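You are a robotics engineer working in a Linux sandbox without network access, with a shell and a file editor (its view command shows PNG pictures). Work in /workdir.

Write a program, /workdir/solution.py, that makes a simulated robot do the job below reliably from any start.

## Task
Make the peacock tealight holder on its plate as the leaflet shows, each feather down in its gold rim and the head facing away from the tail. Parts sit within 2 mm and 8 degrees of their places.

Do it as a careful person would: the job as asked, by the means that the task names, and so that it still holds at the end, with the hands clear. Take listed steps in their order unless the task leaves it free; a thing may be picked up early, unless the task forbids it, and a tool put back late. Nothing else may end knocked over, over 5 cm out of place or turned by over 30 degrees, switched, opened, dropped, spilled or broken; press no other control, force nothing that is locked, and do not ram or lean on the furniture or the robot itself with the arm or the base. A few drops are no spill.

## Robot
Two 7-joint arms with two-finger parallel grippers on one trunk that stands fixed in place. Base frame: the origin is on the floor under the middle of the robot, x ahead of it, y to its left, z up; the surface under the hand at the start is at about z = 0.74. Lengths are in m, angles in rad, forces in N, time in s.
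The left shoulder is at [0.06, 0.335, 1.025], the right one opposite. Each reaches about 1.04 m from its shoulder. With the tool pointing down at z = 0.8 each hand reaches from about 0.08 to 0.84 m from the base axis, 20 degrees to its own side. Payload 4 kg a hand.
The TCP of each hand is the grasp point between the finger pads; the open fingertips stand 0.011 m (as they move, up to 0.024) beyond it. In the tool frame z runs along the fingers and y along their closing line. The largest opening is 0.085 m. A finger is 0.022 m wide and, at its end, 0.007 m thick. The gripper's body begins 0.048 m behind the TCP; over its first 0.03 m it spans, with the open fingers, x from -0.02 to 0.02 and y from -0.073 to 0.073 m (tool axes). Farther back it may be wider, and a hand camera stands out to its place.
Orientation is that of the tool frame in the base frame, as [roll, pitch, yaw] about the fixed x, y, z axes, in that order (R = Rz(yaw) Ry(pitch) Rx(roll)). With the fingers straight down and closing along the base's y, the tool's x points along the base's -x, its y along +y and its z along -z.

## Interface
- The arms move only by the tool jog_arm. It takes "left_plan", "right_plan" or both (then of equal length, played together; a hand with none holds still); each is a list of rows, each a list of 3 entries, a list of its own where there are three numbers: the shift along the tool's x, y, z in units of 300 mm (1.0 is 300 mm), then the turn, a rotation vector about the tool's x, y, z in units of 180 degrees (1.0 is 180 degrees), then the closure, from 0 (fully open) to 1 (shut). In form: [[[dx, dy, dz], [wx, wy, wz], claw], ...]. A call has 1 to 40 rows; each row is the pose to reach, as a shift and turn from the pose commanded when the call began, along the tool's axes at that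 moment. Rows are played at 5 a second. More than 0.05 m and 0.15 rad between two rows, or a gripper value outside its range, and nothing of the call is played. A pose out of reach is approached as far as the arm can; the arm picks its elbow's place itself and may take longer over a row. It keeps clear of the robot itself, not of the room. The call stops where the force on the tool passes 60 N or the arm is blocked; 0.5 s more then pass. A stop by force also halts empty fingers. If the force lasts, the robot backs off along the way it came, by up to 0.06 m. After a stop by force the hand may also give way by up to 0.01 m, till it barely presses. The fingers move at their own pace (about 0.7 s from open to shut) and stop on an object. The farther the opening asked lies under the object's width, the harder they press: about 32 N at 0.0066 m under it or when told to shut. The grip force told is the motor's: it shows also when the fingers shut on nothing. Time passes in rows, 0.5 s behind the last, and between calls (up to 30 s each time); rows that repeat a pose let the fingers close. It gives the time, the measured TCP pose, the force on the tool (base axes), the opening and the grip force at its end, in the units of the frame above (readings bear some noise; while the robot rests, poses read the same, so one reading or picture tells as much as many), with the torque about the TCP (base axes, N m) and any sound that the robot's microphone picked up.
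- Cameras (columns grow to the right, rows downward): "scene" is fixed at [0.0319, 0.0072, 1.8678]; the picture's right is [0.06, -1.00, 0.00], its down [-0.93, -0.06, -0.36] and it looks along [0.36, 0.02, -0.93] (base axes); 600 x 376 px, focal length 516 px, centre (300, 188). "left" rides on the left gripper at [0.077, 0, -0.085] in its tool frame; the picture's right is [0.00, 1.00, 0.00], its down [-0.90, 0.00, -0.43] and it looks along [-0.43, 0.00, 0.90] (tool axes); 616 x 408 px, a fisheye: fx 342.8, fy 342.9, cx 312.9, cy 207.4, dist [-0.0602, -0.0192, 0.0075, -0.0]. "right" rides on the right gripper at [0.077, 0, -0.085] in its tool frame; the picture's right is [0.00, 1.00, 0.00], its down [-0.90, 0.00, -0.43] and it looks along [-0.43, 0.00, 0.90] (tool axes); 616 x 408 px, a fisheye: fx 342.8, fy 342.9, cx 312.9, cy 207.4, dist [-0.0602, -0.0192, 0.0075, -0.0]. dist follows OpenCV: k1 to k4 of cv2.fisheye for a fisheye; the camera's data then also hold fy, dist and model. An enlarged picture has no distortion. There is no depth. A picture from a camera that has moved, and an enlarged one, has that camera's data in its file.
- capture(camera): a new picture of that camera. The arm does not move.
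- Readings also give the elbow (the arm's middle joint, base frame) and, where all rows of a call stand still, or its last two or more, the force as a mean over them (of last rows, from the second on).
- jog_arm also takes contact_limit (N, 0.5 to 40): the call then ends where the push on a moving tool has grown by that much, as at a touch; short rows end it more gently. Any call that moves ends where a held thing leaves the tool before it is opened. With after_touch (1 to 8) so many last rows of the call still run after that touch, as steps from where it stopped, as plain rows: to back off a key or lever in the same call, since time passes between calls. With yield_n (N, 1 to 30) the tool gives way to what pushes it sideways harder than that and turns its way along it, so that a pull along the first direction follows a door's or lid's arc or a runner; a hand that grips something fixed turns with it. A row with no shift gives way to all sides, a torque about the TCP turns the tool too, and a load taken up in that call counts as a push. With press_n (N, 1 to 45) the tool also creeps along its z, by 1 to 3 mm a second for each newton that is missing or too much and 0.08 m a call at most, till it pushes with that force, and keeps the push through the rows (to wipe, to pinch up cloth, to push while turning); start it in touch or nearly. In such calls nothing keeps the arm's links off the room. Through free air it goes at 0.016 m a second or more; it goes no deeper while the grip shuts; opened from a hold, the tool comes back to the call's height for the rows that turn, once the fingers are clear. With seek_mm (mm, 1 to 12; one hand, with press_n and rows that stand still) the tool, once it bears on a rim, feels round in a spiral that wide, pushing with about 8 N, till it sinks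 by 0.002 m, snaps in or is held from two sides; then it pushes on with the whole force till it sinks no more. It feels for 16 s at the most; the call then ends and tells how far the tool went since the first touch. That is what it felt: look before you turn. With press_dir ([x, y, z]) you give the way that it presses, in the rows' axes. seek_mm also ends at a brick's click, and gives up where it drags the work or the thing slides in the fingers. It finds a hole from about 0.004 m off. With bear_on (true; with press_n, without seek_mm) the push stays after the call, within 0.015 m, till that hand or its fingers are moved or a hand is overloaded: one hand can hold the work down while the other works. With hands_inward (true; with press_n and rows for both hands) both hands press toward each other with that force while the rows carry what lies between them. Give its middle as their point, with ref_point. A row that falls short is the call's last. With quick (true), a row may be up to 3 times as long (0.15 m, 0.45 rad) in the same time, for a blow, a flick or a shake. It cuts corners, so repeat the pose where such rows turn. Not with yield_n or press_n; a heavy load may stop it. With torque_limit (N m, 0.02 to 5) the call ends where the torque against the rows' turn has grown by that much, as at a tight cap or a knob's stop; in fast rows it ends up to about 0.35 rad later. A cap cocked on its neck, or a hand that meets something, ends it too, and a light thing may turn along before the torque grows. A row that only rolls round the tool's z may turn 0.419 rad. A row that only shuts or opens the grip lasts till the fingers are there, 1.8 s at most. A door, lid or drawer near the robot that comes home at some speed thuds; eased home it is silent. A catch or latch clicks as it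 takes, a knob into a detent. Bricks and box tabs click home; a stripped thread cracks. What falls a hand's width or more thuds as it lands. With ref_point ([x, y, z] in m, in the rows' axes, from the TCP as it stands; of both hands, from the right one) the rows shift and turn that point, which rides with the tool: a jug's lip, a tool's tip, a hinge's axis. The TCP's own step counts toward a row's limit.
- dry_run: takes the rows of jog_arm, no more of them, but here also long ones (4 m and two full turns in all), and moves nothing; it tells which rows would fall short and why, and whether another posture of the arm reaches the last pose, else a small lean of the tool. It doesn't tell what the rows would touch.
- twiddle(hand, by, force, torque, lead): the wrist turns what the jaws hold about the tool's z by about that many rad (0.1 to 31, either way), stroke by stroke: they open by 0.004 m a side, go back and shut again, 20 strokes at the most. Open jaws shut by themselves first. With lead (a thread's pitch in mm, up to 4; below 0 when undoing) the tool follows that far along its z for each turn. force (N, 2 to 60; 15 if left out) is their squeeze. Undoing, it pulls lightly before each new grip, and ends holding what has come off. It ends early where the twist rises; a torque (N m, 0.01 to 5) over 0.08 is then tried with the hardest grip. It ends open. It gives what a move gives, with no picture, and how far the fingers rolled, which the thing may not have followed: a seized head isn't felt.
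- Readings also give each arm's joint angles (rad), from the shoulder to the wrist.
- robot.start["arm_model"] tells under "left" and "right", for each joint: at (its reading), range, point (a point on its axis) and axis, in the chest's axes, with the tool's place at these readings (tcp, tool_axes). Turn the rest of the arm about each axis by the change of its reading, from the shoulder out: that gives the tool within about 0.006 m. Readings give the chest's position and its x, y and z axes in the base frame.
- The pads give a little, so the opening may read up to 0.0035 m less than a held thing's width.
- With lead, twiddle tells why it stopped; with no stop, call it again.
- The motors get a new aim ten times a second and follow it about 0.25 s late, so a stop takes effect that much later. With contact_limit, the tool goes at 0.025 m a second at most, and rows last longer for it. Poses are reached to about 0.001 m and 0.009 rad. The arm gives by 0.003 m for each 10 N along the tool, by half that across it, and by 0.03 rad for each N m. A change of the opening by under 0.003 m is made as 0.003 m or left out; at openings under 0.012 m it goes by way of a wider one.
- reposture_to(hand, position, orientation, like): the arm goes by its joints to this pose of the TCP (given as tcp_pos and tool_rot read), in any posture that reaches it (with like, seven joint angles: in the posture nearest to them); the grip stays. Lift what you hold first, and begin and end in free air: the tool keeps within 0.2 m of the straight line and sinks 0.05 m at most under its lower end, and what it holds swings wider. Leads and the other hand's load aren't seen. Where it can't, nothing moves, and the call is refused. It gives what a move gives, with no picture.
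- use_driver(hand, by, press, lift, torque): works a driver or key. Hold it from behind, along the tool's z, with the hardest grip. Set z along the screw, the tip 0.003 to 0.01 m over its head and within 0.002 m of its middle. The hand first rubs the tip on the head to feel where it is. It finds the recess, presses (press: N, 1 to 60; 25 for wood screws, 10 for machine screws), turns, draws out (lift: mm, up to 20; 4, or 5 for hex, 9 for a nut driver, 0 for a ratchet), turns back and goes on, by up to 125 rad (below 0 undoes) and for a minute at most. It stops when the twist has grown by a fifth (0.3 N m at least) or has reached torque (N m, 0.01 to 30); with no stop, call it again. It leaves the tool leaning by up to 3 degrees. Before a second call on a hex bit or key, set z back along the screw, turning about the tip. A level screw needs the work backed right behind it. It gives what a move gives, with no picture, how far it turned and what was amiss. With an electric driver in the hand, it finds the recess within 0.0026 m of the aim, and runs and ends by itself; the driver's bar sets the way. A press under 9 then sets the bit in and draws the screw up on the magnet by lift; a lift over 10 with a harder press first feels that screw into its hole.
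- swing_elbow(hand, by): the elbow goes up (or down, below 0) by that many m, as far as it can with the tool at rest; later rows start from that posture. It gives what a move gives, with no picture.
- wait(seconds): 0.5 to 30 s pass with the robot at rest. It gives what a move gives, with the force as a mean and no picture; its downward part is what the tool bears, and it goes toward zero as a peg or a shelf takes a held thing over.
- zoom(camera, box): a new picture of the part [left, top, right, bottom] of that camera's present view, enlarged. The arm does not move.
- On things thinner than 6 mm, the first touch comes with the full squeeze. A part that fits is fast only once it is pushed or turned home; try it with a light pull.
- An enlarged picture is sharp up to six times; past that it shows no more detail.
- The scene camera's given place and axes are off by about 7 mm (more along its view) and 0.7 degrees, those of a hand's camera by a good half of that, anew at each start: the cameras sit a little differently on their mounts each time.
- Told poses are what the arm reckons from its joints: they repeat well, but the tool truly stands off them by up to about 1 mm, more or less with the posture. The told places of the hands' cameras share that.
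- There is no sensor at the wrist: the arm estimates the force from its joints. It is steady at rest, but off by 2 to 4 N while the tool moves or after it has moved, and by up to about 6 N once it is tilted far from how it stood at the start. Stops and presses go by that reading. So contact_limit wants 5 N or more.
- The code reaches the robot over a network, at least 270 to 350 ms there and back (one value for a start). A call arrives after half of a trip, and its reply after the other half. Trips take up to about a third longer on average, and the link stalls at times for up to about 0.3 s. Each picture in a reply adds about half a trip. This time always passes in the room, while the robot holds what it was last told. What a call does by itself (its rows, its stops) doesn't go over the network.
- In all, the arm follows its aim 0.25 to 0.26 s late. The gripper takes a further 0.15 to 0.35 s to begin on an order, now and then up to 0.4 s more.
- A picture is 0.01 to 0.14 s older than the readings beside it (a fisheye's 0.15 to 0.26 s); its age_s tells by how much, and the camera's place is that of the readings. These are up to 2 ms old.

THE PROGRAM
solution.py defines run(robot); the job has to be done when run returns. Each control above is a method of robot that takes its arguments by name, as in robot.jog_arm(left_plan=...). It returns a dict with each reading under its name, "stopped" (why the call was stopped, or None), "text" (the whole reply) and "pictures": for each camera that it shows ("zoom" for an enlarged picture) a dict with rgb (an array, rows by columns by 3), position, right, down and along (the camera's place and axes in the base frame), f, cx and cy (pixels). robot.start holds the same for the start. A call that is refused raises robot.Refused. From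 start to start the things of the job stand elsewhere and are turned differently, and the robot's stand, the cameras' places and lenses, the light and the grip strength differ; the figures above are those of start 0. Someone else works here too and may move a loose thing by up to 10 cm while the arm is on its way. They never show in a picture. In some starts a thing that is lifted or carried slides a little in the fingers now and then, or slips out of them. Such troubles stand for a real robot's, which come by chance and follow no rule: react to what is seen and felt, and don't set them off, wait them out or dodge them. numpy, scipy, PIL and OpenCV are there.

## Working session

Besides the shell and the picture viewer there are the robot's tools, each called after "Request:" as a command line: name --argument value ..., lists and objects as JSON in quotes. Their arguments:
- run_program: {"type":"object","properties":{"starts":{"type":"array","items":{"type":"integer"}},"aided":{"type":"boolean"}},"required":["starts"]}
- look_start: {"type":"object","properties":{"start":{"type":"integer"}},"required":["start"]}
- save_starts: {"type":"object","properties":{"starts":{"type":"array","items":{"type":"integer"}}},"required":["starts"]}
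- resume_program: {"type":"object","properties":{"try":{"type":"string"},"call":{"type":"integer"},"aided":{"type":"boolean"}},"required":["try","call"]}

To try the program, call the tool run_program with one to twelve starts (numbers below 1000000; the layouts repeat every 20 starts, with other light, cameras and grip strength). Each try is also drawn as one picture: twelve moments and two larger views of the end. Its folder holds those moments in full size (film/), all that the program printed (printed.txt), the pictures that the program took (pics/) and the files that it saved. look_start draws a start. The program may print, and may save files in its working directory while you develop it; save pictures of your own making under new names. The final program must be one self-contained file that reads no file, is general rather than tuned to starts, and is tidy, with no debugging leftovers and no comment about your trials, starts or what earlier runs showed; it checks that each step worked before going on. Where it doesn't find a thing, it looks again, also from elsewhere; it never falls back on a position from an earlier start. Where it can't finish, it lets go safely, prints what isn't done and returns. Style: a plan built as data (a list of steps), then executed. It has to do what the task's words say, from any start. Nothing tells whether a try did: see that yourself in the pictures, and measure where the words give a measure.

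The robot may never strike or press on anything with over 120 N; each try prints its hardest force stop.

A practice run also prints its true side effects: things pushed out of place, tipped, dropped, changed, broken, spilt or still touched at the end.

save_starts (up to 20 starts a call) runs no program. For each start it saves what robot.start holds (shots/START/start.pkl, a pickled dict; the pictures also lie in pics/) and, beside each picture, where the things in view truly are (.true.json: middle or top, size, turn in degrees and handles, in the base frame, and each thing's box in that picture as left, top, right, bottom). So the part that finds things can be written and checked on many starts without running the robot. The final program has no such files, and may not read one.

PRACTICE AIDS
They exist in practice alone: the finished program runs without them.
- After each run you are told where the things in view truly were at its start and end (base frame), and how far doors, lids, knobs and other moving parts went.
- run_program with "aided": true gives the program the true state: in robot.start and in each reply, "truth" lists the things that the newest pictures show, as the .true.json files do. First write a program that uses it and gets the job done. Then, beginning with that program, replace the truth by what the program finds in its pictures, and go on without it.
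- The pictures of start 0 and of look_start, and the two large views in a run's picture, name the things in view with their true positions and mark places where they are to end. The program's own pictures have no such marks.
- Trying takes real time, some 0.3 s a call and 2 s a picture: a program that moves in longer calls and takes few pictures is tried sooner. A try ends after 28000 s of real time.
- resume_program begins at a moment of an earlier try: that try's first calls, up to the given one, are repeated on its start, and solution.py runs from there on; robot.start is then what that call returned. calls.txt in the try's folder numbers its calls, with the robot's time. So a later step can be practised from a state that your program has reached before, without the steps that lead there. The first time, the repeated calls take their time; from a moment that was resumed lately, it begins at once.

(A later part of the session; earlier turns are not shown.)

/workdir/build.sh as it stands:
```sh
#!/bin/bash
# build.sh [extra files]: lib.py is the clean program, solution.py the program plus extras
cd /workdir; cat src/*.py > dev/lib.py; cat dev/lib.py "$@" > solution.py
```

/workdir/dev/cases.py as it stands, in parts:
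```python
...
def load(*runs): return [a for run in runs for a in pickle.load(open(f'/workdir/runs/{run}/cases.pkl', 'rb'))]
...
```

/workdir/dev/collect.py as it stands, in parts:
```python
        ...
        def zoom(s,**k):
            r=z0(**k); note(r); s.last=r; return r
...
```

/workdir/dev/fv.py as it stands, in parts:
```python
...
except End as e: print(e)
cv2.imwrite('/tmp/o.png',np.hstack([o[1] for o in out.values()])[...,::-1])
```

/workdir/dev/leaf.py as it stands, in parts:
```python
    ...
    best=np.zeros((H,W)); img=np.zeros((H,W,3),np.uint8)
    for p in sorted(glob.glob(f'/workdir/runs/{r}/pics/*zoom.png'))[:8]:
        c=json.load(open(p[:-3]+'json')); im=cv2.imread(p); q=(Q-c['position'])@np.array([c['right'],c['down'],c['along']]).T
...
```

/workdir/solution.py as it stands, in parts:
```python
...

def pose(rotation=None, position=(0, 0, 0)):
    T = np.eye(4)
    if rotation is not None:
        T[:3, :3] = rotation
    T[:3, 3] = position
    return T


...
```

View /tmp/sheet.png

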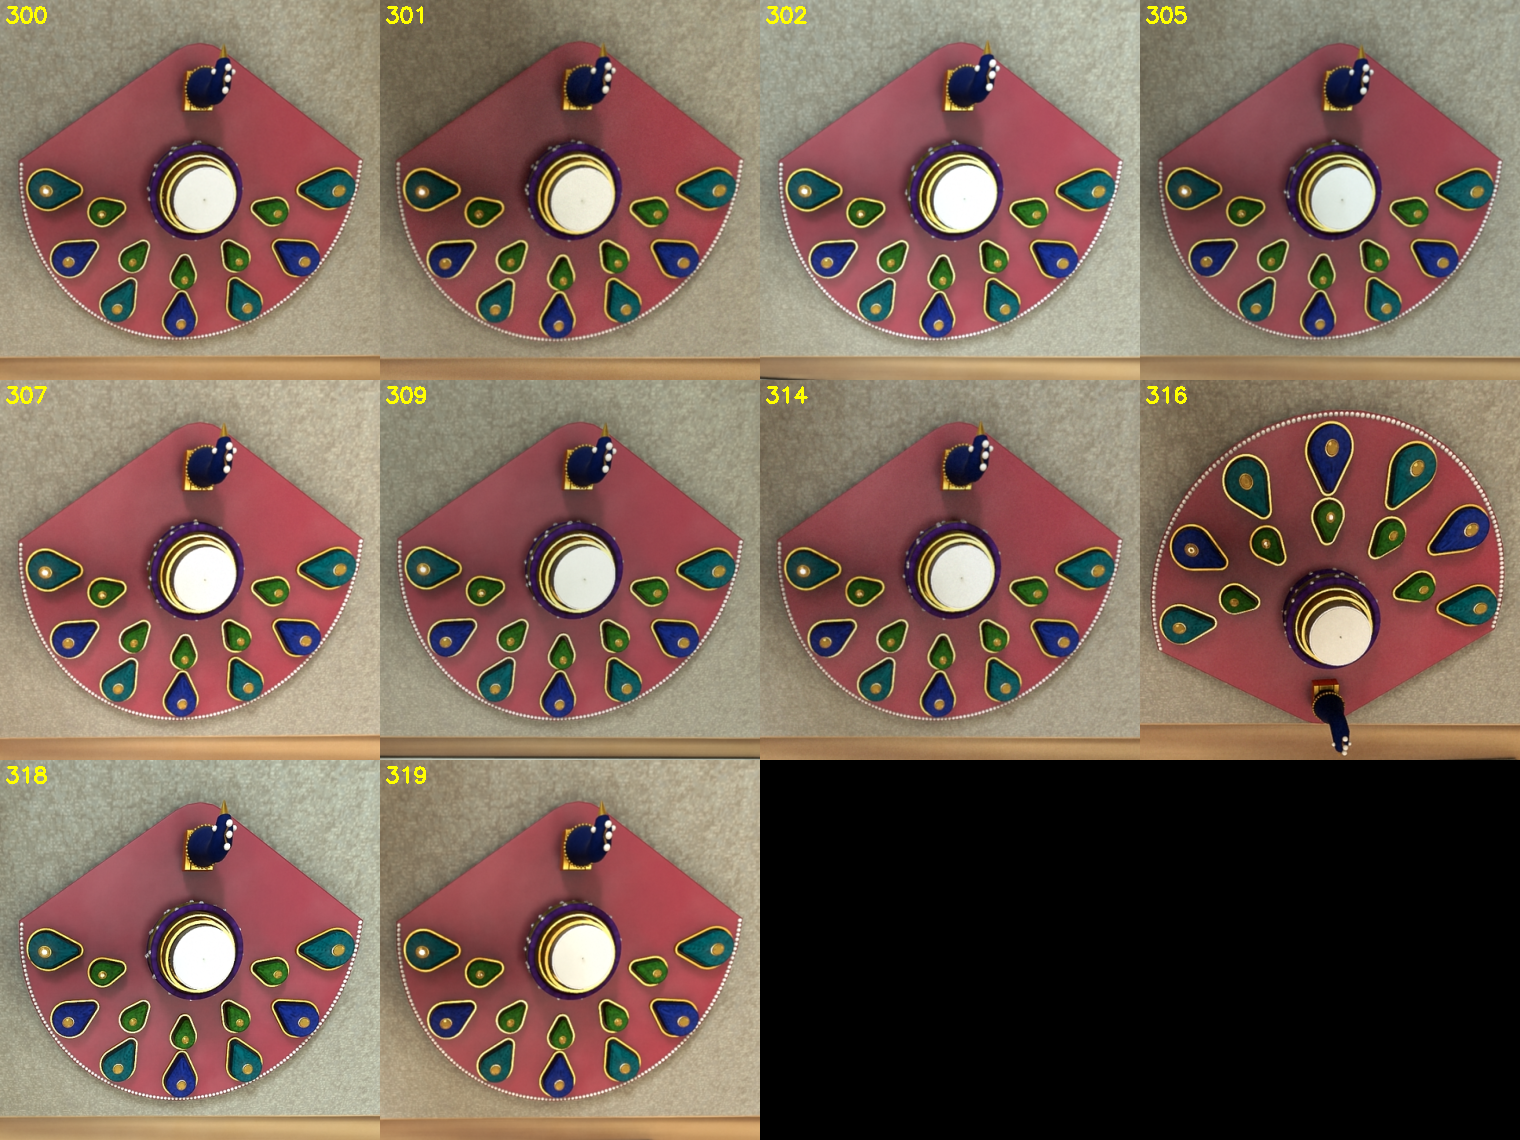

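Request:
run_program --starts '[303,304,306,308,310,311,312,313,315,317]'

```text
start 303: the program ran to its end; ended at 2524 s after 853 calls; force stops 0; side effects: diya small0 on the floor; picture: runs/043_start303/film.png
truly, at the start (base frame, m): peacock plate middle [0.513, -0.075, 0.772], turned -90.0 degrees; purple silk bangle middle [0.382, -0.299, 0.756], turned 29.0 degrees; gold silk bangle middle [0.374, -0.408, 0.756], turned 34.0 degrees; purple silk bangle middle [0.495, -0.365, 0.756], turned -90.0 degrees; candle cup middle [0.48, -0.282, 0.761], turned -123.0 degrees; tealight middle [0.652, -0.355, 0.755], turned -32.0 degrees; peacock head middle [0.546, -0.459, 0.78], turned 104.0 degrees; large teal feather middle [0.617, 0.123, 0.757], turned 0.0 degrees; large blue feather middle [0.553, 0.166, 0.757], turned -78.0 degrees; large teal feather middle [0.376, 0.3, 0.746], turned -51.0 degrees; large blue feather middle [0.376, -0.1, 0.757], turned 87.0 degrees; large teal feather middle [0.586, 0.311, 0.746], turned -13.0 degrees; large blue feather middle [0.505, 0.319, 0.746], turned 134.0 degrees; large teal feather middle [0.352, 0.146, 0.757], turned 48.0 degrees; small green feather middle [0.322, 0.019, 0.746], turned -102.0 degrees; small green feather middle [0.415, 0.169, 0.757], turned -107.0 degrees
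truly, at the end (base frame, m): peacock plate middle [0.513, -0.075, 0.772], turned -90.0 degrees; purple silk bangle middle [0.382, -0.299, 0.756], turned 29.0 degrees; gold silk bangle middle [0.374, -0.408, 0.756], turned 34.0 degrees; purple silk bangle middle [0.495, -0.365, 0.756], turned -90.0 degrees; candle cup middle [0.48, -0.282, 0.761], turned -123.0 degrees; tealight middle [0.652, -0.355, 0.755], turned -32.0 degrees; peacock head middle [0.546, -0.459, 0.78], turned 104.0 degrees; large teal feather middle [0.617, 0.123, 0.757], turned 0.0 degrees; large blue feather middle [0.553, 0.166, 0.757], turned -78.0 degrees; large teal feather middle [0.376, 0.3, 0.746], turned -51.0 degrees; large blue feather middle [0.376, -0.1, 0.757], turned 87.0 degrees; large teal feather middle [0.586, 0.311, 0.746], turned -13.0 degrees; large blue feather middle [0.505, 0.319, 0.746], turned 134.0 degrees; large teal feather middle [0.352, 0.146, 0.757], turned 48.0 degrees; small green feather middle [0.398, 0.104, 0.006], turned -36.0 degrees; small green feather middle [0.51, -0.135, 0.769], turned -76.0 degrees
small green feather in inner rim 1: the small green feather slipped out of the fingers
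small green feather in inner rim 5: no small green feather was found
small green feather in inner rim 5: no small green feather was found
small green feather in inner rim 5: no small green feather was found
small green feather in inner rim 5: no small green feather was found
small green feather in inner rim 5: no small green feather was found
small green feather in inner rim 5: no small green feather was found
small green feather in inner rim 5: no small green feather was found
small green feather in inner rim 5: no small green feather was found
small green feather in inner rim 5: no small green feather was found
small green feather in inner rim 5: no small green feather was found
small green feather in inner rim 5: no small green feather was found
small green feather in inner rim 5: no small green feather was found
small green feather in inner rim 5: no small green feather was found
small green feather in inner rim 5: no small green feather was found
small green feather in inner rim 5: no small green feather was found
small green feather in inner rim 5: no small green feather was found
Not done: small green feather in inner rim 5; large teal feather in outer rim 1; large teal feather in outer rim 3; large teal feather in outer rim 5; large teal feather in outer rim 7; large blue feather in outer rim 2; large blue feather in outer rim 4; large blue feather in outer rim 6; purple bangle number 1 on the post; gold bangle number 2 on the post; purple bangle number 3 on the post; candle cup in the post; tealight in the cup; peacock head in its socket

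start 304: the program ran to its end; ended at 1471 s after 711 calls; force stops 0; side effects: none; picture: runs/043_start304/film.png
truly, at the start (base frame, m): peacock plate middle [0.463, -0.075, 0.772], turned -90.0 degrees; purple silk bangle middle [0.293, -0.157, 0.754], turned -177.0 degrees; gold silk bangle middle [0.296, -0.061, 0.756], turned -180.0 degrees; purple silk bangle middle [0.438, -0.471, 0.745], turned 114.0 degrees; candle cup middle [0.434, -0.286, 0.761], turned 87.0 degrees; tealight middle [0.525, -0.284, 0.759], turned -126.0 degrees; peacock head middle [0.537, -0.441, 0.78], turned -135.0 degrees; large teal feather middle [0.668, 0.169, 0.746], turned 137.0 degrees; large blue feather middle [0.544, 0.165, 0.757], turned 12.0 degrees; large teal feather middle [0.355, 0.289, 0.749], turned 168.0 degrees; large blue feather middle [0.454, 0.08, 0.757], turned 16.0 degrees; large teal feather middle [0.483, 0.288, 0.75], turned -43.0 degrees; large blue feather middle [0.404, 0.267, 0.757], turned 169.0 degrees; large teal feather middle [0.31, 0.082, 0.757], turned 3.0 degrees; small green feather middle [0.285, 0.196, 0.746], turned 53.0 degrees; small green feather middle [0.332, 0.166, 0.757], turned 19.0 degrees
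truly, at the end (base frame, m): peacock plate middle [0.483, -0.128, 0.772], turned -91.0 degrees; purple silk bangle middle [0.465, -0.128, 0.768], turned -172.0 degrees; gold silk bangle middle [0.465, -0.128, 0.778], turned 177.0 degrees; purple silk bangle middle [0.465, -0.128, 0.788], turned 115.0 degrees; candle cup middle [0.464, -0.128, 0.794], turned 87.0 degrees; tealight middle [0.464, -0.128, 0.806], turned -126.0 degrees; peacock head middle [0.399, -0.127, 0.803], turned -90.0 degrees; large teal feather middle [0.549, -0.179, 0.769], turned -30.0 degrees; large blue feather middle [0.563, -0.129, 0.769], turned -2.0 degrees; large teal feather middle [0.466, -0.029, 0.769], turned 89.0 degrees; large blue feather middle [0.513, -0.214, 0.769], turned -61.0 degrees; large teal feather middle [0.551, -0.08, 0.769], turned 30.0 degrees; large blue feather middle [0.515, -0.044, 0.769], turned 59.0 degrees; large teal feather middle [0.464, -0.226, 0.769], turned -92.0 degrees; small green feather middle [0.481, -0.068, 0.769], turned 75.0 degrees; small green feather middle [0.514, -0.167, 0.769], turned -40.0 degrees
The peacock tealight holder is finished.

start 306: the program ran to its end; ended at 1745 s after 994 calls; force stops 0; side effects: none; picture: runs/043_start306/film.png
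truly, at the start (base frame, m): peacock plate middle [0.512, 0.025, 0.772], turned -90.0 degrees; purple silk bangle middle [0.343, -0.12, 0.754], turned -176.0 degrees; gold silk bangle middle [0.345, -0.29, 0.755], turned -27.0 degrees; purple silk bangle middle [0.48, -0.301, 0.756], turned -180.0 degrees; candle cup middle [0.492, -0.152, 0.761], turned 81.0 degrees; tealight middle [0.591, -0.143, 0.759], turned 84.0 degrees; peacock head middle [0.589, -0.24, 0.791], turned 6.0 degrees; large teal feather middle [0.747, 0.251, 0.746], turned 46.0 degrees; large blue feather middle [0.622, 0.21, 0.757], turned -50.0 degrees; large teal feather middle [0.403, 0.409, 0.746], turned 30.0 degrees; large blue feather middle [0.618, 0.374, 0.757], turned -117.0 degrees; large teal feather middle [0.494, 0.325, 0.757], turned -121.0 degrees; large blue feather middle [0.437, 0.281, 0.757], turned 41.0 degrees; large teal feather middle [0.437, 0.193, 0.757], turned 172.0 degrees; small green feather middle [0.628, 0.324, 0.757], turned 85.0 degrees; small green feather middle [0.534, 0.225, 0.757], turned 167.0 degrees
truly, at the end (base frame, m): peacock plate middle [0.513, 0.024, 0.772], turned -90.0 degrees; purple silk bangle middle [0.495, 0.024, 0.768], turned -177.0 degrees; gold silk bangle middle [0.494, 0.024, 0.778], turned -27.0 degrees; purple silk bangle middle [0.495, 0.024, 0.788], turned -176.0 degrees; candle cup middle [0.495, 0.024, 0.794], turned 81.0 degrees; tealight middle [0.495, 0.024, 0.806], turned 84.0 degrees; peacock head middle [0.429, 0.024, 0.803], turned -90.0 degrees; large teal feather middle [0.58, 0.073, 0.769], turned 30.0 degrees; large blue feather middle [0.544, -0.06, 0.769], turned -60.0 degrees; large teal feather middle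 [0.494, 0.122, 0.769], turned 90.0 degrees; large blue feather middle [0.544, 0.11, 0.769], turned 60.0 degrees; large teal feather middle [0.58, -0.025, 0.769], turned -30.0 degrees; large blue feather middle [0.593, 0.024, 0.769], turned 0.0 degrees; large teal feather middle [0.495, -0.074, 0.769], turned -90.0 degrees; small green feather middle [0.51, -0.036, 0.769], turned -77.0 degrees; small green feather middle [0.544, 0.062, 0.769], turned 38.0 degrees
small green feather in inner rim 2: the small green feather is no longer where it was
small green feather in inner rim 2: the small green feather slipped out of the fingers
small green feather in inner rim 4: the small green feather has moved in the fingers
The peacock tealight holder is finished.

start 308: the program ran to its end; ended at 1174 s after 663 calls; force stops 0; side effects: none; picture: runs/043_start308/film.png
truly, at the start (base frame, m): peacock plate middle [0.513, -0.125, 0.772], turned -90.0 degrees; purple silk bangle middle [0.339, -0.321, 0.753], turned 95.0 degrees; gold silk bangle middle [0.425, -0.397, 0.756], turned 97.0 degrees; purple silk bangle middle [0.536, -0.402, 0.756], turned -94.0 degrees; candle cup middle [0.473, -0.316, 0.761], turned -137.0 degrees; tealight middle [0.68, -0.395, 0.748], turned -7.0 degrees; peacock head middle [0.528, -0.484, 0.78], turned 108.0 degrees; large teal feather middle [0.637, 0.028, 0.757], turned -171.0 degrees; large blue feather middle [0.609, 0.135, 0.757], turned 179.0 degrees; large teal feather middle [0.559, 0.166, 0.757], turned -75.0 degrees; large blue feather middle [0.36, -0.146, 0.757], turned -107.0 degrees; large teal feather middle [0.536, 0.234, 0.75], turned -163.0 degrees; large blue feather middle [0.387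, 0.269, 0.746], turned -165.0 degrees; large teal feather middle [0.42, 0.081, 0.757], turned -24.0 degrees; small green feather middle [0.523, 0.086, 0.757], turned -11.0 degrees; small green feather middle [0.463, 0.101, 0.757], turned -81.0 degrees
truly, at the end (base frame, m): peacock plate middle [0.513, -0.125, 0.772], turned -90.0 degrees; purple silk bangle middle [0.495, -0.125, 0.788], turned 95.0 degrees; gold silk bangle middle [0.494, -0.125, 0.778], turned 100.0 degrees; purple silk bangle middle [0.494, -0.124, 0.768], turned -95.0 degrees; candle cup middle [0.495, -0.124, 0.794], turned -138.0 degrees; tealight middle [0.495, -0.124, 0.806], turned -7.0 degrees; peacock head middle [0.429, -0.125, 0.803], turned -89.0 degrees; large teal feather middle [0.58, -0.174, 0.769], turned -30.0 degrees; large blue feather middle [0.593, -0.124, 0.769], turned -1.0 degrees; large teal feather middle [0.58, -0.075, 0.769], turned 31.0 degrees; large blue feather middle [0.545, -0.21, 0.769], turned -61.0 degrees; large teal feather middle [0.495, -0.027, 0.769], turned 91.0 degrees; large blue feather middle [0.545, -0.04, 0.769], turned 60.0 degrees; large teal feather middle [0.495, -0.223, 0.769], turned -90.0 degrees; small green feather middle [0.51, -0.185, 0.769], turned -76.0 degrees; small green feather middle [0.545, -0.163, 0.769], turned -38.0 degrees
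The peacock tealight holder is finished.

start 310: the program ran to its end; ended at 1358 s after 715 calls; force stops 0; side effects: none; picture: runs/043_start310/film.png
truly, at the start (base frame, m): peacock plate middle [0.513, -0.025, 0.772], turned -90.0 degrees; purple silk bangle middle [0.361, -0.282, 0.756], turned -96.0 degrees; gold silk bangle middle [0.363, -0.375, 0.752], turned -40.0 degrees; purple silk bangle middle [0.507, -0.289, 0.756], turned 93.0 degrees; candle cup middle [0.481, -0.211, 0.761], turned 101.0 degrees; tealight middle [0.621, -0.204, 0.759], turned 98.0 degrees; peacock head middle [0.524, -0.387, 0.78], turned 64.0 degrees; large teal feather middle [0.737, 0.218, 0.746], turned -124.0 degrees; large blue feather middle [0.619, 0.222, 0.757], turned 79.0 degrees; large teal feather middle [0.458, 0.25, 0.757], turned 148.0 degrees; large blue feather middle [0.484, 0.143, 0.757], turned 20.0 degrees; large teal feather middle [0.471, 0.331, 0.753], turned 97.0 degrees; large blue feather middle [0.571, 0.337, 0.749], turned 18.0 degrees; large teal feather middle [0.352, 0.131, 0.757], turned -135.0 degrees; small green feather middle [0.353, 0.067, 0.757], turned -137.0 degrees; small green feather middle [0.351, 0.314, 0.757], turned 39.0 degrees
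truly, at the end (base frame, m): peacock plate middle [0.513, -0.025, 0.772], turned -90.0 degrees; purple silk bangle middle [0.495, -0.025, 0.788], turned -82.0 degrees; gold silk bangle middle [0.494, -0.024, 0.778], turned -40.0 degrees; purple silk bangle middle [0.496, -0.024, 0.768], turned 99.0 degrees; candle cup middle [0.495, -0.025, 0.794], turned 100.0 degrees; tealight middle [0.496, -0.025, 0.806], turned 113.0 degrees; peacock head middle [0.429, -0.025, 0.803], turned -88.0 degrees; large teal feather middle [0.58, 0.024, 0.769], turned 30.0 degrees; large blue feather middle [0.593, -0.025, 0.769], turned 0.0 degrees; large teal feather middle [0.579, -0.074, 0.769], turned -30.0 degrees; large blue feather middle [0.544, -0.11, 0.769], turned -58.0 degrees; large teal feather middle [0.495, 0.073, 0.769], turned 90.0 degrees; large blue feather middle [0.544, 0.06, 0.769], turned 60.0 degrees; large teal feather middle [0.495, -0.123, 0.769], turned -90.0 degrees; small green feather middle [0.51, -0.085, 0.769], turned -76.0 degrees; small green feather middle [0.544, 0.013, 0.769], turned 38.0 degrees
large teal feather in outer rim 7: the large teal feather has moved in the fingers
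The peacock tealight holder is finished.

start 311: the program ran to its end; ended at 1620 s after 914 calls; force stops 0; side effects: none; picture: runs/043_start311/film.png
truly, at the start (base frame, m): peacock plate middle [0.463, -0.075, 0.772], turned -90.0 degrees; purple silk bangle middle [0.296, -0.069, 0.756], turned -109.0 degrees; gold silk bangle middle [0.364, -0.428, 0.754], turned -79.0 degrees; purple silk bangle middle [0.459, -0.347, 0.756], turned 83.0 degrees; candle cup middle [0.329, -0.347, 0.761], turned -160.0 degrees; tealight middle [0.599, -0.338, 0.756], turned 34.0 degrees; peacock head middle [0.581, -0.469, 0.75], turned -147.0 degrees; large teal feather middle [0.556, 0.179, 0.757], turned 69.0 degrees; large blue feather middle [0.641, 0.191, 0.746], turned -124.0 degrees; large teal feather middle [0.494, 0.25, 0.757], turned 117.0 degrees; large blue feather middle [0.451, 0.105, 0.757], turned 85.0 degrees; large teal feather middle [0.37, 0.196, 0.757], turned 117.0 degrees; large blue feather middle [0.442, 0.315, 0.746], turned 141.0 degrees; large teal feather middle [0.286, 0.065, 0.752], turned -154.0 degrees; small green feather middle [0.452, 0.174, 0.757], turned 143.0 degrees; small green feather middle [0.272, 0.223, 0.746], turned -101.0 degrees
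truly, at the end (base frame, m): peacock plate middle [0.463, -0.075, 0.772], turned -90.0 degrees; purple silk bangle middle [0.445, -0.076, 0.768], turned -98.0 degrees; gold silk bangle middle [0.445, -0.075, 0.778], turned -80.0 degrees; purple silk bangle middle [0.445, -0.075, 0.788], turned 82.0 degrees; candle cup middle [0.445, -0.075, 0.794], turned -161.0 degrees; tealight middle [0.445, -0.075, 0.806], turned 64.0 degrees; peacock head middle [0.379, -0.075, 0.803], turned -90.0 degrees; large teal feather middle [0.445, -0.173, 0.769], turned -90.0 degrees; large blue feather middle [0.543, -0.075, 0.769], turned 0.0 degrees; large teal feather middle [0.445, 0.023, 0.769], turned 90.0 degrees; large blue feather middle [0.494, -0.16, 0.769], turned -61.0 degrees; large teal feather middle [0.53, -0.026, 0.769], turned 30.0 degrees; large blue feather middle [0.495, 0.01, 0.769], turned 60.0 degrees; large teal feather middle [0.53, -0.123, 0.769], turned -30.0 degrees; small green feather middle [0.508, -0.075, 0.769], turned -1.0 degrees; small green feather middle [0.46, -0.014, 0.769], turned 76.0 degrees
large blue feather in outer rim 6: the large blue feather has moved in the fingers
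The peacock tealight holder is finished.

start 312: the program ran to its end; ended at 1445 s after 755 calls; force stops 0; side effects: none; picture: runs/043_start312/film.png
truly, at the start (base frame, m): peacock plate middle [0.413, -0.175, 0.772], turned -90.0 degrees; purple silk bangle middle [0.326, -0.351, 0.756], turned -1.0 degrees; gold silk bangle middle [0.26, -0.508, 0.754], turned 167.0 degrees; purple silk bangle middle [0.366, -0.571, 0.745], turned 147.0 degrees; candle cup middle [0.553, -0.519, 0.758], turned 160.0 degrees; tealight middle [0.551, -0.45, 0.755], turned 9.0 degrees; peacock head middle [0.402, -0.465, 0.791], turned 98.0 degrees; large teal feather middle [0.453, 0.055, 0.757], turned -98.0 degrees; large blue feather middle [0.585, 0.077, 0.746], turned 11.0 degrees; large teal feather middle [0.291, 0.105, 0.757], turned -80.0 degrees; large blue feather middle [0.257, 0.003, 0.757], turned -60.0 degrees; large teal feather middle [0.311, 0.222, 0.746], turned 162.0 degrees; large blue feather middle [0.371, 0.222, 0.746], turned 14.0 degrees; large teal feather middle [0.251, -0.114, 0.757], turned 41.0 degrees; small green feather middle [0.534, 0.125, 0.757], turned -28.0 degrees; small green feather middle [0.231, 0.111, 0.746], turned -76.0 degrees
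truly, at the end (base frame, m): peacock plate middle [0.413, -0.175, 0.772], turned -90.0 degrees; purple silk bangle middle [0.394, -0.176, 0.768], turned 0.0 degrees; gold silk bangle middle [0.395, -0.176, 0.778], turned -178.0 degrees; purple silk bangle middle [0.395, -0.175, 0.788], turned 149.0 degrees; candle cup middle [0.396, -0.175, 0.794], turned 164.0 degrees; tealight middle [0.395, -0.175, 0.806], turned 11.0 degrees; peacock head middle [0.329, -0.174, 0.803], turned -90.0 degrees; large teal feather middle [0.48, -0.224, 0.769], turned -31.0 degrees; large blue feather middle [0.494, -0.175, 0.769], turned 0.0 degrees; large teal feather middle [0.48, -0.126, 0.769], turned 32.0 degrees; large blue feather middle [0.445, -0.26, 0.769], turned -60.0 degrees; large teal feather middle [0.395, -0.076, 0.769], turned 92.0 degrees; large blue feather middle [0.444, -0.09, 0.769], turned 61.0 degrees; large teal feather middle [0.395, -0.273, 0.769], turned -90.0 degrees; small green feather middle [0.457, -0.174, 0.769], turned 1.0 degrees; small green feather middle [0.444, -0.137, 0.769], turned 37.0 degrees
large teal feather in outer rim 7: the large teal feather is no longer where it was
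The peacock tealight holder is finished.

start 313: the program ran to its end; ended at 3122 s after 1870 calls; force stops 0; side effects: none; picture: runs/043_start313/film.png
truly, at the start (base frame, m): peacock plate middle [0.463, -0.075, 0.772], turned -90.0 degrees; purple silk bangle middle [0.291, -0.199, 0.754], turned -72.0 degrees; gold silk bangle middle [0.318, -0.382, 0.756], turned 158.0 degrees; purple silk bangle middle [0.452, -0.417, 0.756], turned -49.0 degrees; candle cup middle [0.598, -0.432, 0.757], turned 85.0 degrees; tealight middle [0.573, -0.244, 0.759], turned -96.0 degrees; peacock head middle [0.544, -0.385, 0.791], turned 174.0 degrees; large teal feather middle [0.601, 0.175, 0.753], turned -178.0 degrees; large blue feather middle [0.54, 0.097, 0.757], turned -27.0 degrees; large teal feather middle [0.483, 0.288, 0.751], turned 79.0 degrees; large blue feather middle [0.456, 0.087, 0.757], turned -149.0 degrees; large teal feather middle [0.392, 0.323, 0.746], turned 163.0 degrees; large blue feather middle [0.533, 0.281, 0.753], turned -122.0 degrees; large teal feather middle [0.33, 0.096, 0.757], turned -103.0 degrees; small green feather middle [0.385, 0.155, 0.757], turned 48.0 degrees; small green feather middle [0.406, 0.101, 0.757], turned 23.0 degrees
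truly, at the end (base frame, m): peacock plate middle [0.462, -0.073, 0.772], turned -89.0 degrees; purple silk bangle middle [0.443, -0.073, 0.768], turned -72.0 degrees; gold silk bangle middle [0.445, -0.073, 0.778], turned 160.0 degrees; purple silk bangle middle [0.444, -0.074, 0.788], turned -47.0 degrees; candle cup middle [0.444, -0.074, 0.794], turned 86.0 degrees; tealight middle [0.445, -0.074, 0.806], turned -96.0 degrees; peacock head middle [0.378, -0.074, 0.803], turned -89.0 degrees; large teal feather middle [0.445, -0.171, 0.769], turned -91.0 degrees; large blue feather middle [0.492, 0.012, 0.769], turned 61.0 degrees; large teal feather middle [0.443, 0.025, 0.769], turned 91.0 degrees; large blue feather middle [0.494, -0.158, 0.769], turned -60.0 degrees; large teal feather middle [0.529, -0.023, 0.769], turned 31.0 degrees; large blue feather middle [0.542, -0.072, 0.769], turned 1.0 degrees; large teal feather middle [0.53, -0.121, 0.769], turned -30.0 degrees; small green feather middle [0.492, -0.035, 0.769], turned 39.0 degrees; small green feather middle [0.494, -0.111, 0.769], turned -35.0 degrees
large teal feather in outer rim 5: the large teal feather is no longer where it was
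gold bangle number 2 on the post: the gold bangle on the post cannot be reached
purple bangle number 3 on the post: the purple bangle slipped out of the fingers
large blue feather in outer rim 4: the large blue feather slipped out of the fingers
large blue feather in outer rim 4: the large blue feather slipped out of the fingers
large blue feather in outer rim 4: the large blue feather slipped out of the fingers
small green feather in inner rim 2: the small green feather has moved in the fingers
small green feather in inner rim 2: the side with the gem could not be told
large teal feather in outer rim 1: the large teal feather slipped out of the fingers
The peacock tealight holder is finished.

start 315: the program ran to its end; ended at 1351 s after 667 calls; force stops 0; side effects: none; picture: runs/043_start315/film.png
truly, at the start (base frame, m): peacock plate middle [0.413, -0.175, 0.772], turned -90.0 degrees; purple silk bangle middle [0.234, -0.353, 0.752], turned 43.0 degrees; gold silk bangle middle [0.26, -0.45, 0.756], turned -16.0 degrees; purple silk bangle middle [0.389, -0.497, 0.756], turned -24.0 degrees; candle cup middle [0.55, -0.508, 0.759], turned 82.0 degrees; tealight middle [0.496, -0.336, 0.759], turned 0.0 degrees; peacock head middle [0.488, -0.501, 0.791], turned -173.0 degrees; large teal feather middle [0.582, 0.084, 0.746], turned 147.0 degrees; large blue feather middle [0.527, 0.027, 0.757], turned -155.0 degrees; large teal feather middle [0.435, 0.211, 0.746], turned 67.0 degrees; large blue feather middle [0.304, 0.012, 0.757], turned 42.0 degrees; large teal feather middle [0.492, 0.215, 0.746], turned 79.0 degrees; large blue feather middle [0.315, 0.184, 0.746], turned 153.0 degrees; large teal feather middle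 [0.418, 0.02, 0.757], turned -135.0 degrees; small green feather middle [0.265, 0.135, 0.757], turned -62.0 degrees; small green feather middle [0.259, 0.068, 0.757], turned -98.0 degrees
truly, at the end (base frame, m): peacock plate middle [0.413, -0.175, 0.772], turned -90.0 degrees; purple silk bangle middle [0.394, -0.174, 0.768], turned 72.0 degrees; gold silk bangle middle [0.395, -0.174, 0.778], turned -16.0 degrees; purple silk bangle middle [0.395, -0.175, 0.788], turned 7.0 degrees; candle cup middle [0.395, -0.175, 0.794], turned 111.0 degrees; tealight middle [0.395, -0.175, 0.806], turned 30.0 degrees; peacock head middle [0.329, -0.175, 0.803], turned -90.0 degrees; large teal feather middle [0.48, -0.225, 0.769], turned -30.0 degrees; large blue feather middle [0.444, -0.26, 0.769], turned -60.0 degrees; large teal feather middle [0.395, -0.077, 0.769], turned 90.0 degrees; large blue feather middle [0.493, -0.175, 0.769], turned 1.0 degrees; large teal feather middle [0.48, -0.126, 0.769], turned 29.0 degrees; large blue feather middle [0.445, -0.09, 0.769], turned 60.0 degrees; large teal feather middle [0.395, -0.273, 0.769], turned -90.0 degrees; small green feather middle [0.41, -0.115, 0.769], turned 76.0 degrees; small green feather middle [0.457, -0.175, 0.769], turned 0.0 degrees
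The peacock tealight holder is finished.

start 317: the program ran to its end; ended at 1217 s after 675 calls; force stops 0; side effects: none; picture: runs/043_start317/film.png
truly, at the start (base frame, m): peacock plate middle [0.463, -0.125, 0.772], turned -90.0 degrees; purple silk bangle middle [0.306, -0.33, 0.756], turned -7.0 degrees; gold silk bangle middle [0.325, -0.449, 0.756], turned -87.0 degrees; purple silk bangle middle [0.445, -0.415, 0.756], turned -90.0 degrees; candle cup middle [0.424, -0.34, 0.761], turned -34.0 degrees; tealight middle [0.545, -0.315, 0.759], turned -90.0 degrees; peacock head middle [0.496, -0.498, 0.78], turned 75.0 degrees; large teal feather middle [0.635, 0.128, 0.746], turned -42.0 degrees; large blue feather middle [0.578, 0.096, 0.757], turned 89.0 degrees; large teal feather middle [0.43, 0.192, 0.757], turned 172.0 degrees; large blue feather middle [0.552, 0.227, 0.755], turned 90.0 degrees; large teal feather middle [0.427, 0.269, 0.746], turned 0.0 degrees; large blue feather middle [0.33, 0.22, 0.757], turned -34.0 degrees; large teal feather middle [0.59, 0.196, 0.757], turned 86.0 degrees; small green feather middle [0.453, 0.031, 0.757], turned -80.0 degrees; small green feather middle [0.329, 0.023, 0.757], turned -174.0 degrees
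truly, at the end (base frame, m): peacock plate middle [0.463, -0.125, 0.772], turned -90.0 degrees; purple silk bangle middle [0.445, -0.125, 0.768], turned -7.0 degrees; gold silk bangle middle [0.444, -0.124, 0.778], turned -88.0 degrees; purple silk bangle middle [0.445, -0.125, 0.788], turned -88.0 degrees; candle cup middle [0.446, -0.125, 0.794], turned -33.0 degrees; tealight middle [0.446, -0.125, 0.806], turned -90.0 degrees; peacock head middle [0.379, -0.125, 0.803], turned -89.0 degrees; large teal feather middle [0.53, -0.174, 0.769], turned -30.0 degrees; large blue feather middle [0.494, -0.21, 0.769], turned -61.0 degrees; large teal feather middle [0.446, -0.223, 0.769], turned -91.0 degrees; large blue feather middle [0.544, -0.125, 0.769], turned 0.0 degrees; large teal feather middle [0.445, -0.027, 0.769], turned 90.0 degrees; large blue feather middle [0.494, -0.04, 0.769], turned 60.0 degrees; large teal feather middle [0.531, -0.076, 0.769], turned 30.0 degrees; small green feather middle [0.495, -0.163, 0.769], turned -38.0 degrees; small green feather middle [0.46, -0.186, 0.769], turned -76.0 degrees
small green feather in inner rim 4: the small green feather is no longer where it was
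small green feather in inner rim 4: the side with the gem could not be told
The peacock tealight holder is finished.
```

```bash
cd /workdir; cp solution.py dev/solution_v1.py; sed -n 36,85p runs/043_start303/calls.txt | awk '{printf "%s %s %s | ", $1,$2,$4} END {print ""}'; ls runs/043_start303/pics | grep png | head -40 | tr '\n' ' '; cat > dev/pics.py <<'E'
"""pics.py RUN from to [size] [cols]: the pictures numbered in that range"""
import sys,glob,cv2,numpy as np,json
r,a,b=sys.argv[1],int(sys.argv[2]),int(sys.argv[3]); S=int(sys.argv[4]) if len(sys.argv)>4 else 300; C=int(sys.argv[5]) if len(sys.argv)>5 else 5
ims=[]
for p in sorted(glob.glob(f'/workdir/runs/{r}/pics/*zoom.png'),key=lambda s:int(s.split('/')[-1].split('_')[0])):
    n=int(p.split('/')[-1].split('_')[0])
    if a<=n<=b:
        c=json.load(open(p[:-3]+'json')); im=cv2.resize(cv2.imread(p),(S,S),interpolation=cv2.INTER_AREA)
        cv2.putText(im,f"{n} "+' '.join('%d'%(v*1000) for v in c['position']),(4,16),0,0.5,(0,255,255),1); ims.append(im)
while len(ims)%C: ims.append(0*ims[0])
cv2.imwrite('/tmp/o.png',np.vstack([np.hstack(ims[i:i+C]) for i in range(0,len(ims),C)]))
E
```

```text
36 146.6 zoom | 37 151.5 reposture_to | 38 154.7 reposture_to | 39 157.7 reposture_to | 40 158.0 zoom | 41 160.2 reposture_to | 42 160.6 zoom | 43 161.9 zoom | 44 167.2 reposture_to | 45 167.5 zoom | 46 169.8 reposture_to | 47 170.1 zoom | 48 170.8 zoom | 49 175.7 reposture_to | 50 179.2 reposture_to | 51 185.3 reposture_to | 52 187.4 jog_arm | 53 187.7 zoom | 54 188.9 jog_arm | 55 191.0 jog_arm | 56 193.2 jog_arm | 57 194.7 jog_arm | 58 195.8 jog_arm | 59 199.3 reposture_to | 60 201.5 jog_arm | 61 201.9 zoom | 62 203.9 reposture_to | 63 204.2 zoom | 64 204.8 zoom | 65 207.2 reposture_to | 66 207.5 zoom | 67 209.7 reposture_to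 | 68 210.1 zoom | 69 210.8 zoom | 70 214.2 reposture_to | 71 216.7 jog_arm | 72 217.1 zoom | 73 218.4 jog_arm | 74 220.2 jog_arm | 75 221.9 jog_arm | 76 222.2 zoom | 77 224.0 jog_arm | 78 225.1 jog_arm | 79 228.9 reposture_to | 80 230.0 jog_arm | 81 230.3 zoom | 82 232.3 jog_arm | 83 232.6 zoom | 84 234.6 jog_arm | 85 236.3 jog_arm | 
000_left.png 000_right.png 000_scene.png 006_zoom.png 009_zoom.png 011_zoom.png 014_zoom.png 019_zoom.png 021_zoom.png 024_zoom.png 026_zoom.png 029_zoom.png 032_zoom.png 035_zoom.png 036_zoom.png 043_zoom.png 046_zoom.png 048_zoom.png 049_zoom.png 054_zoom.png 057_zoom.png 058_zoom.png 060_zoom.png 063_zoom.png 064_zoom.png 070_zoom.png 080_zoom.png 082_zoom.png 083_zoom.png 085_zoom.png 087_zoom.png 089_zoom.png 092_zoom.png 097_zoom.png 102_zoom.png 104_zoom.png 111_zoom.png 113_zoom.png 116_zoom.png 118_zoom.png 
```

```bash
cd /workdir; python dev/pics.py 043_start303 54 87 300 6; grep -n "" runs/043_start303/calls.txt | sed -n 44,60p | cut -c1-120 | head -3; ls runs/043_start303/film
```

```text
44:44 167.2 s reposture_to
45:45 167.5 s zoom
46:46 169.8 s reposture_to
00_0s.png
01_75s.png
02_151s.png
03_235s.png
04_371s.png
05_609s.png
06_850s.png
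07_1180s.png
08_1452s.png
09_1800s.png
10_2125s.png
11_2524s.png
```

View /tmp/o.png

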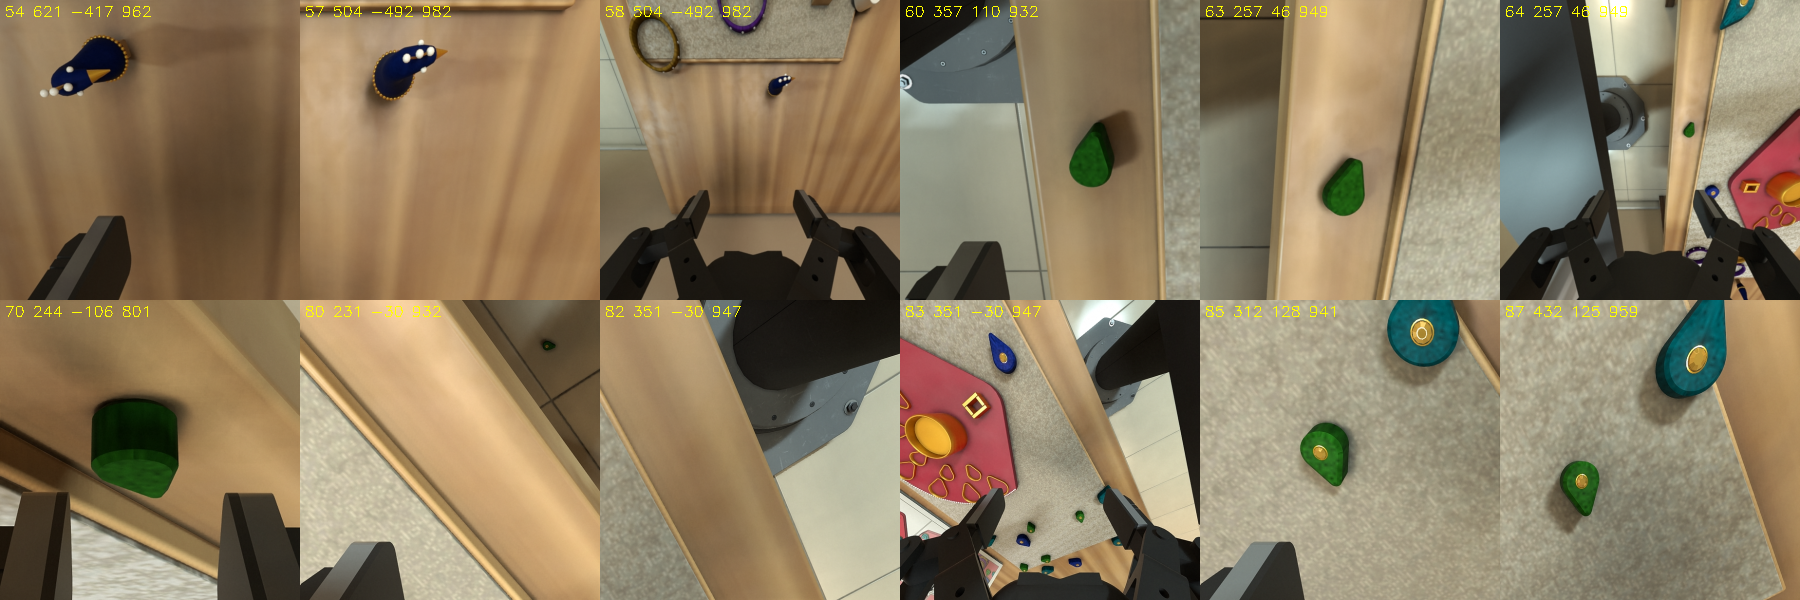

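```bash
cd /workdir; cat > solution.py <<'E'
def run(robot):
    s = robot.start
    print(s["stopped"], "|", s["time"])
    for side in ("left", "right"):
        print(side, s[side + "_tcp_pos"], s[side + "_tool_rot"], s[side + "_gripper_width"], s[side + "_gripper_force"], s[side + "_wrist_force"])
    print([l for l in s["text"].splitlines() if "sound" in l.lower() or "heard" in l.lower() or "thud" in l.lower()])
E
```

```text
(no output)
```

Request:
resume_program --try "043_start303" --call 57

```text
start 303: the program ran to its end; ended at 195 s after 0 calls; force stops 0; side effects: diya small0 is still touched; picture: runs/044_start303/film.png
truly, at the start (base frame, m): peacock plate middle [0.513, -0.075, 0.772], turned -90.0 degrees; purple silk bangle middle [0.382, -0.299, 0.756], turned 29.0 degrees; gold silk bangle middle [0.374, -0.408, 0.756], turned 34.0 degrees; purple silk bangle middle [0.495, -0.365, 0.756], turned -90.0 degrees; candle cup middle [0.48, -0.282, 0.761], turned -123.0 degrees; tealight middle [0.652, -0.355, 0.755], turned -32.0 degrees; peacock head middle [0.546, -0.459, 0.78], turned 104.0 degrees; large teal feather middle [0.617, 0.123, 0.757], turned 0.0 degrees; large blue feather middle [0.553, 0.166, 0.757], turned -78.0 degrees; large teal feather middle [0.376, 0.3, 0.746], turned -51.0 degrees; large blue feather middle [0.376, -0.1, 0.757], turned 87.0 degrees; large teal feather middle [0.586, 0.311, 0.746], turned -13.0 degrees; large blue feather middle [0.505, 0.319, 0.746], turned 134.0 degrees; large teal feather middle [0.352, 0.146, 0.757], turned 48.0 degrees; small green feather middle [0.322, 0.019, 0.746], turned -102.0 degrees; small green feather middle [0.415, 0.169, 0.757],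 turned -107.0 degrees
truly, at the end (base frame, m): peacock plate middle [0.513, -0.075, 0.772], turned -90.0 degrees; purple silk bangle middle [0.382, -0.299, 0.756], turned 29.0 degrees; gold silk bangle middle [0.374, -0.408, 0.756], turned 34.0 degrees; purple silk bangle middle [0.495, -0.365, 0.756], turned -90.0 degrees; candle cup middle [0.48, -0.282, 0.761], turned -123.0 degrees; tealight middle [0.652, -0.355, 0.755], turned -32.0 degrees; peacock head middle [0.546, -0.459, 0.78], turned 104.0 degrees; large teal feather middle [0.617, 0.123, 0.757], turned 0.0 degrees; large blue feather middle [0.553, 0.166, 0.757], turned -78.0 degrees; large teal feather middle [0.376, 0.3, 0.746], turned -51.0 degrees; large blue feather middle [0.376, -0.1, 0.757], turned 87.0 degrees; large teal feather middle [0.586, 0.311, 0.746], turned -13.0 degrees; large blue feather middle [0.505, 0.319, 0.746], turned 134.0 degrees; large teal feather middle [0.352, 0.146, 0.757], turned 48.0 degrees; small green feather middle [0.322, 0.019, 0.769], turned -103.0 degrees; small green feather middle [0.415, 0.169, 0.757], turned -107.0 degrees
None | 194.7
left [0.3132, 0.0046, 0.7902] [3.138, 0.696, -2.15] 0.0155 0.4 [-1.9, -0.1, -2.5]
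right [0.3307, -0.58, 1.0906] [-3.141, 0.0, 1.571] 0.0853 0.0 [1.8, 0.6, -0.7]
[]
```

```bash
cd /workdir && ./build.sh && md5sum solution.py dev/solution_v1.py && wc -l src/*.py && ls runs 2>/dev/null | tail -5; ls | head -50
```

```text
cdce656e05fff957b6736e2c2af18b39  solution.py
cdce656e05fff957b6736e2c2af18b39  dev/solution_v1.py
    30 src/00_top.py
    93 src/10_geometry.py
   315 src/20_shapes.py
   189 src/30_view.py
   200 src/35_fit.py
   177 src/40_arm.py
   243 src/50_world.py
    92 src/55_route.py
   213 src/60_grasp.py
   131 src/65_examine.py
    37 src/70_plan.py
   574 src/80_builder.py
    36 src/90_run.py
  2330 total
043_start312
043_start313
043_start315
043_start317
044_start303
build.sh
dev
ov.py
pics
runs
shots
solution.py
src
start0
```

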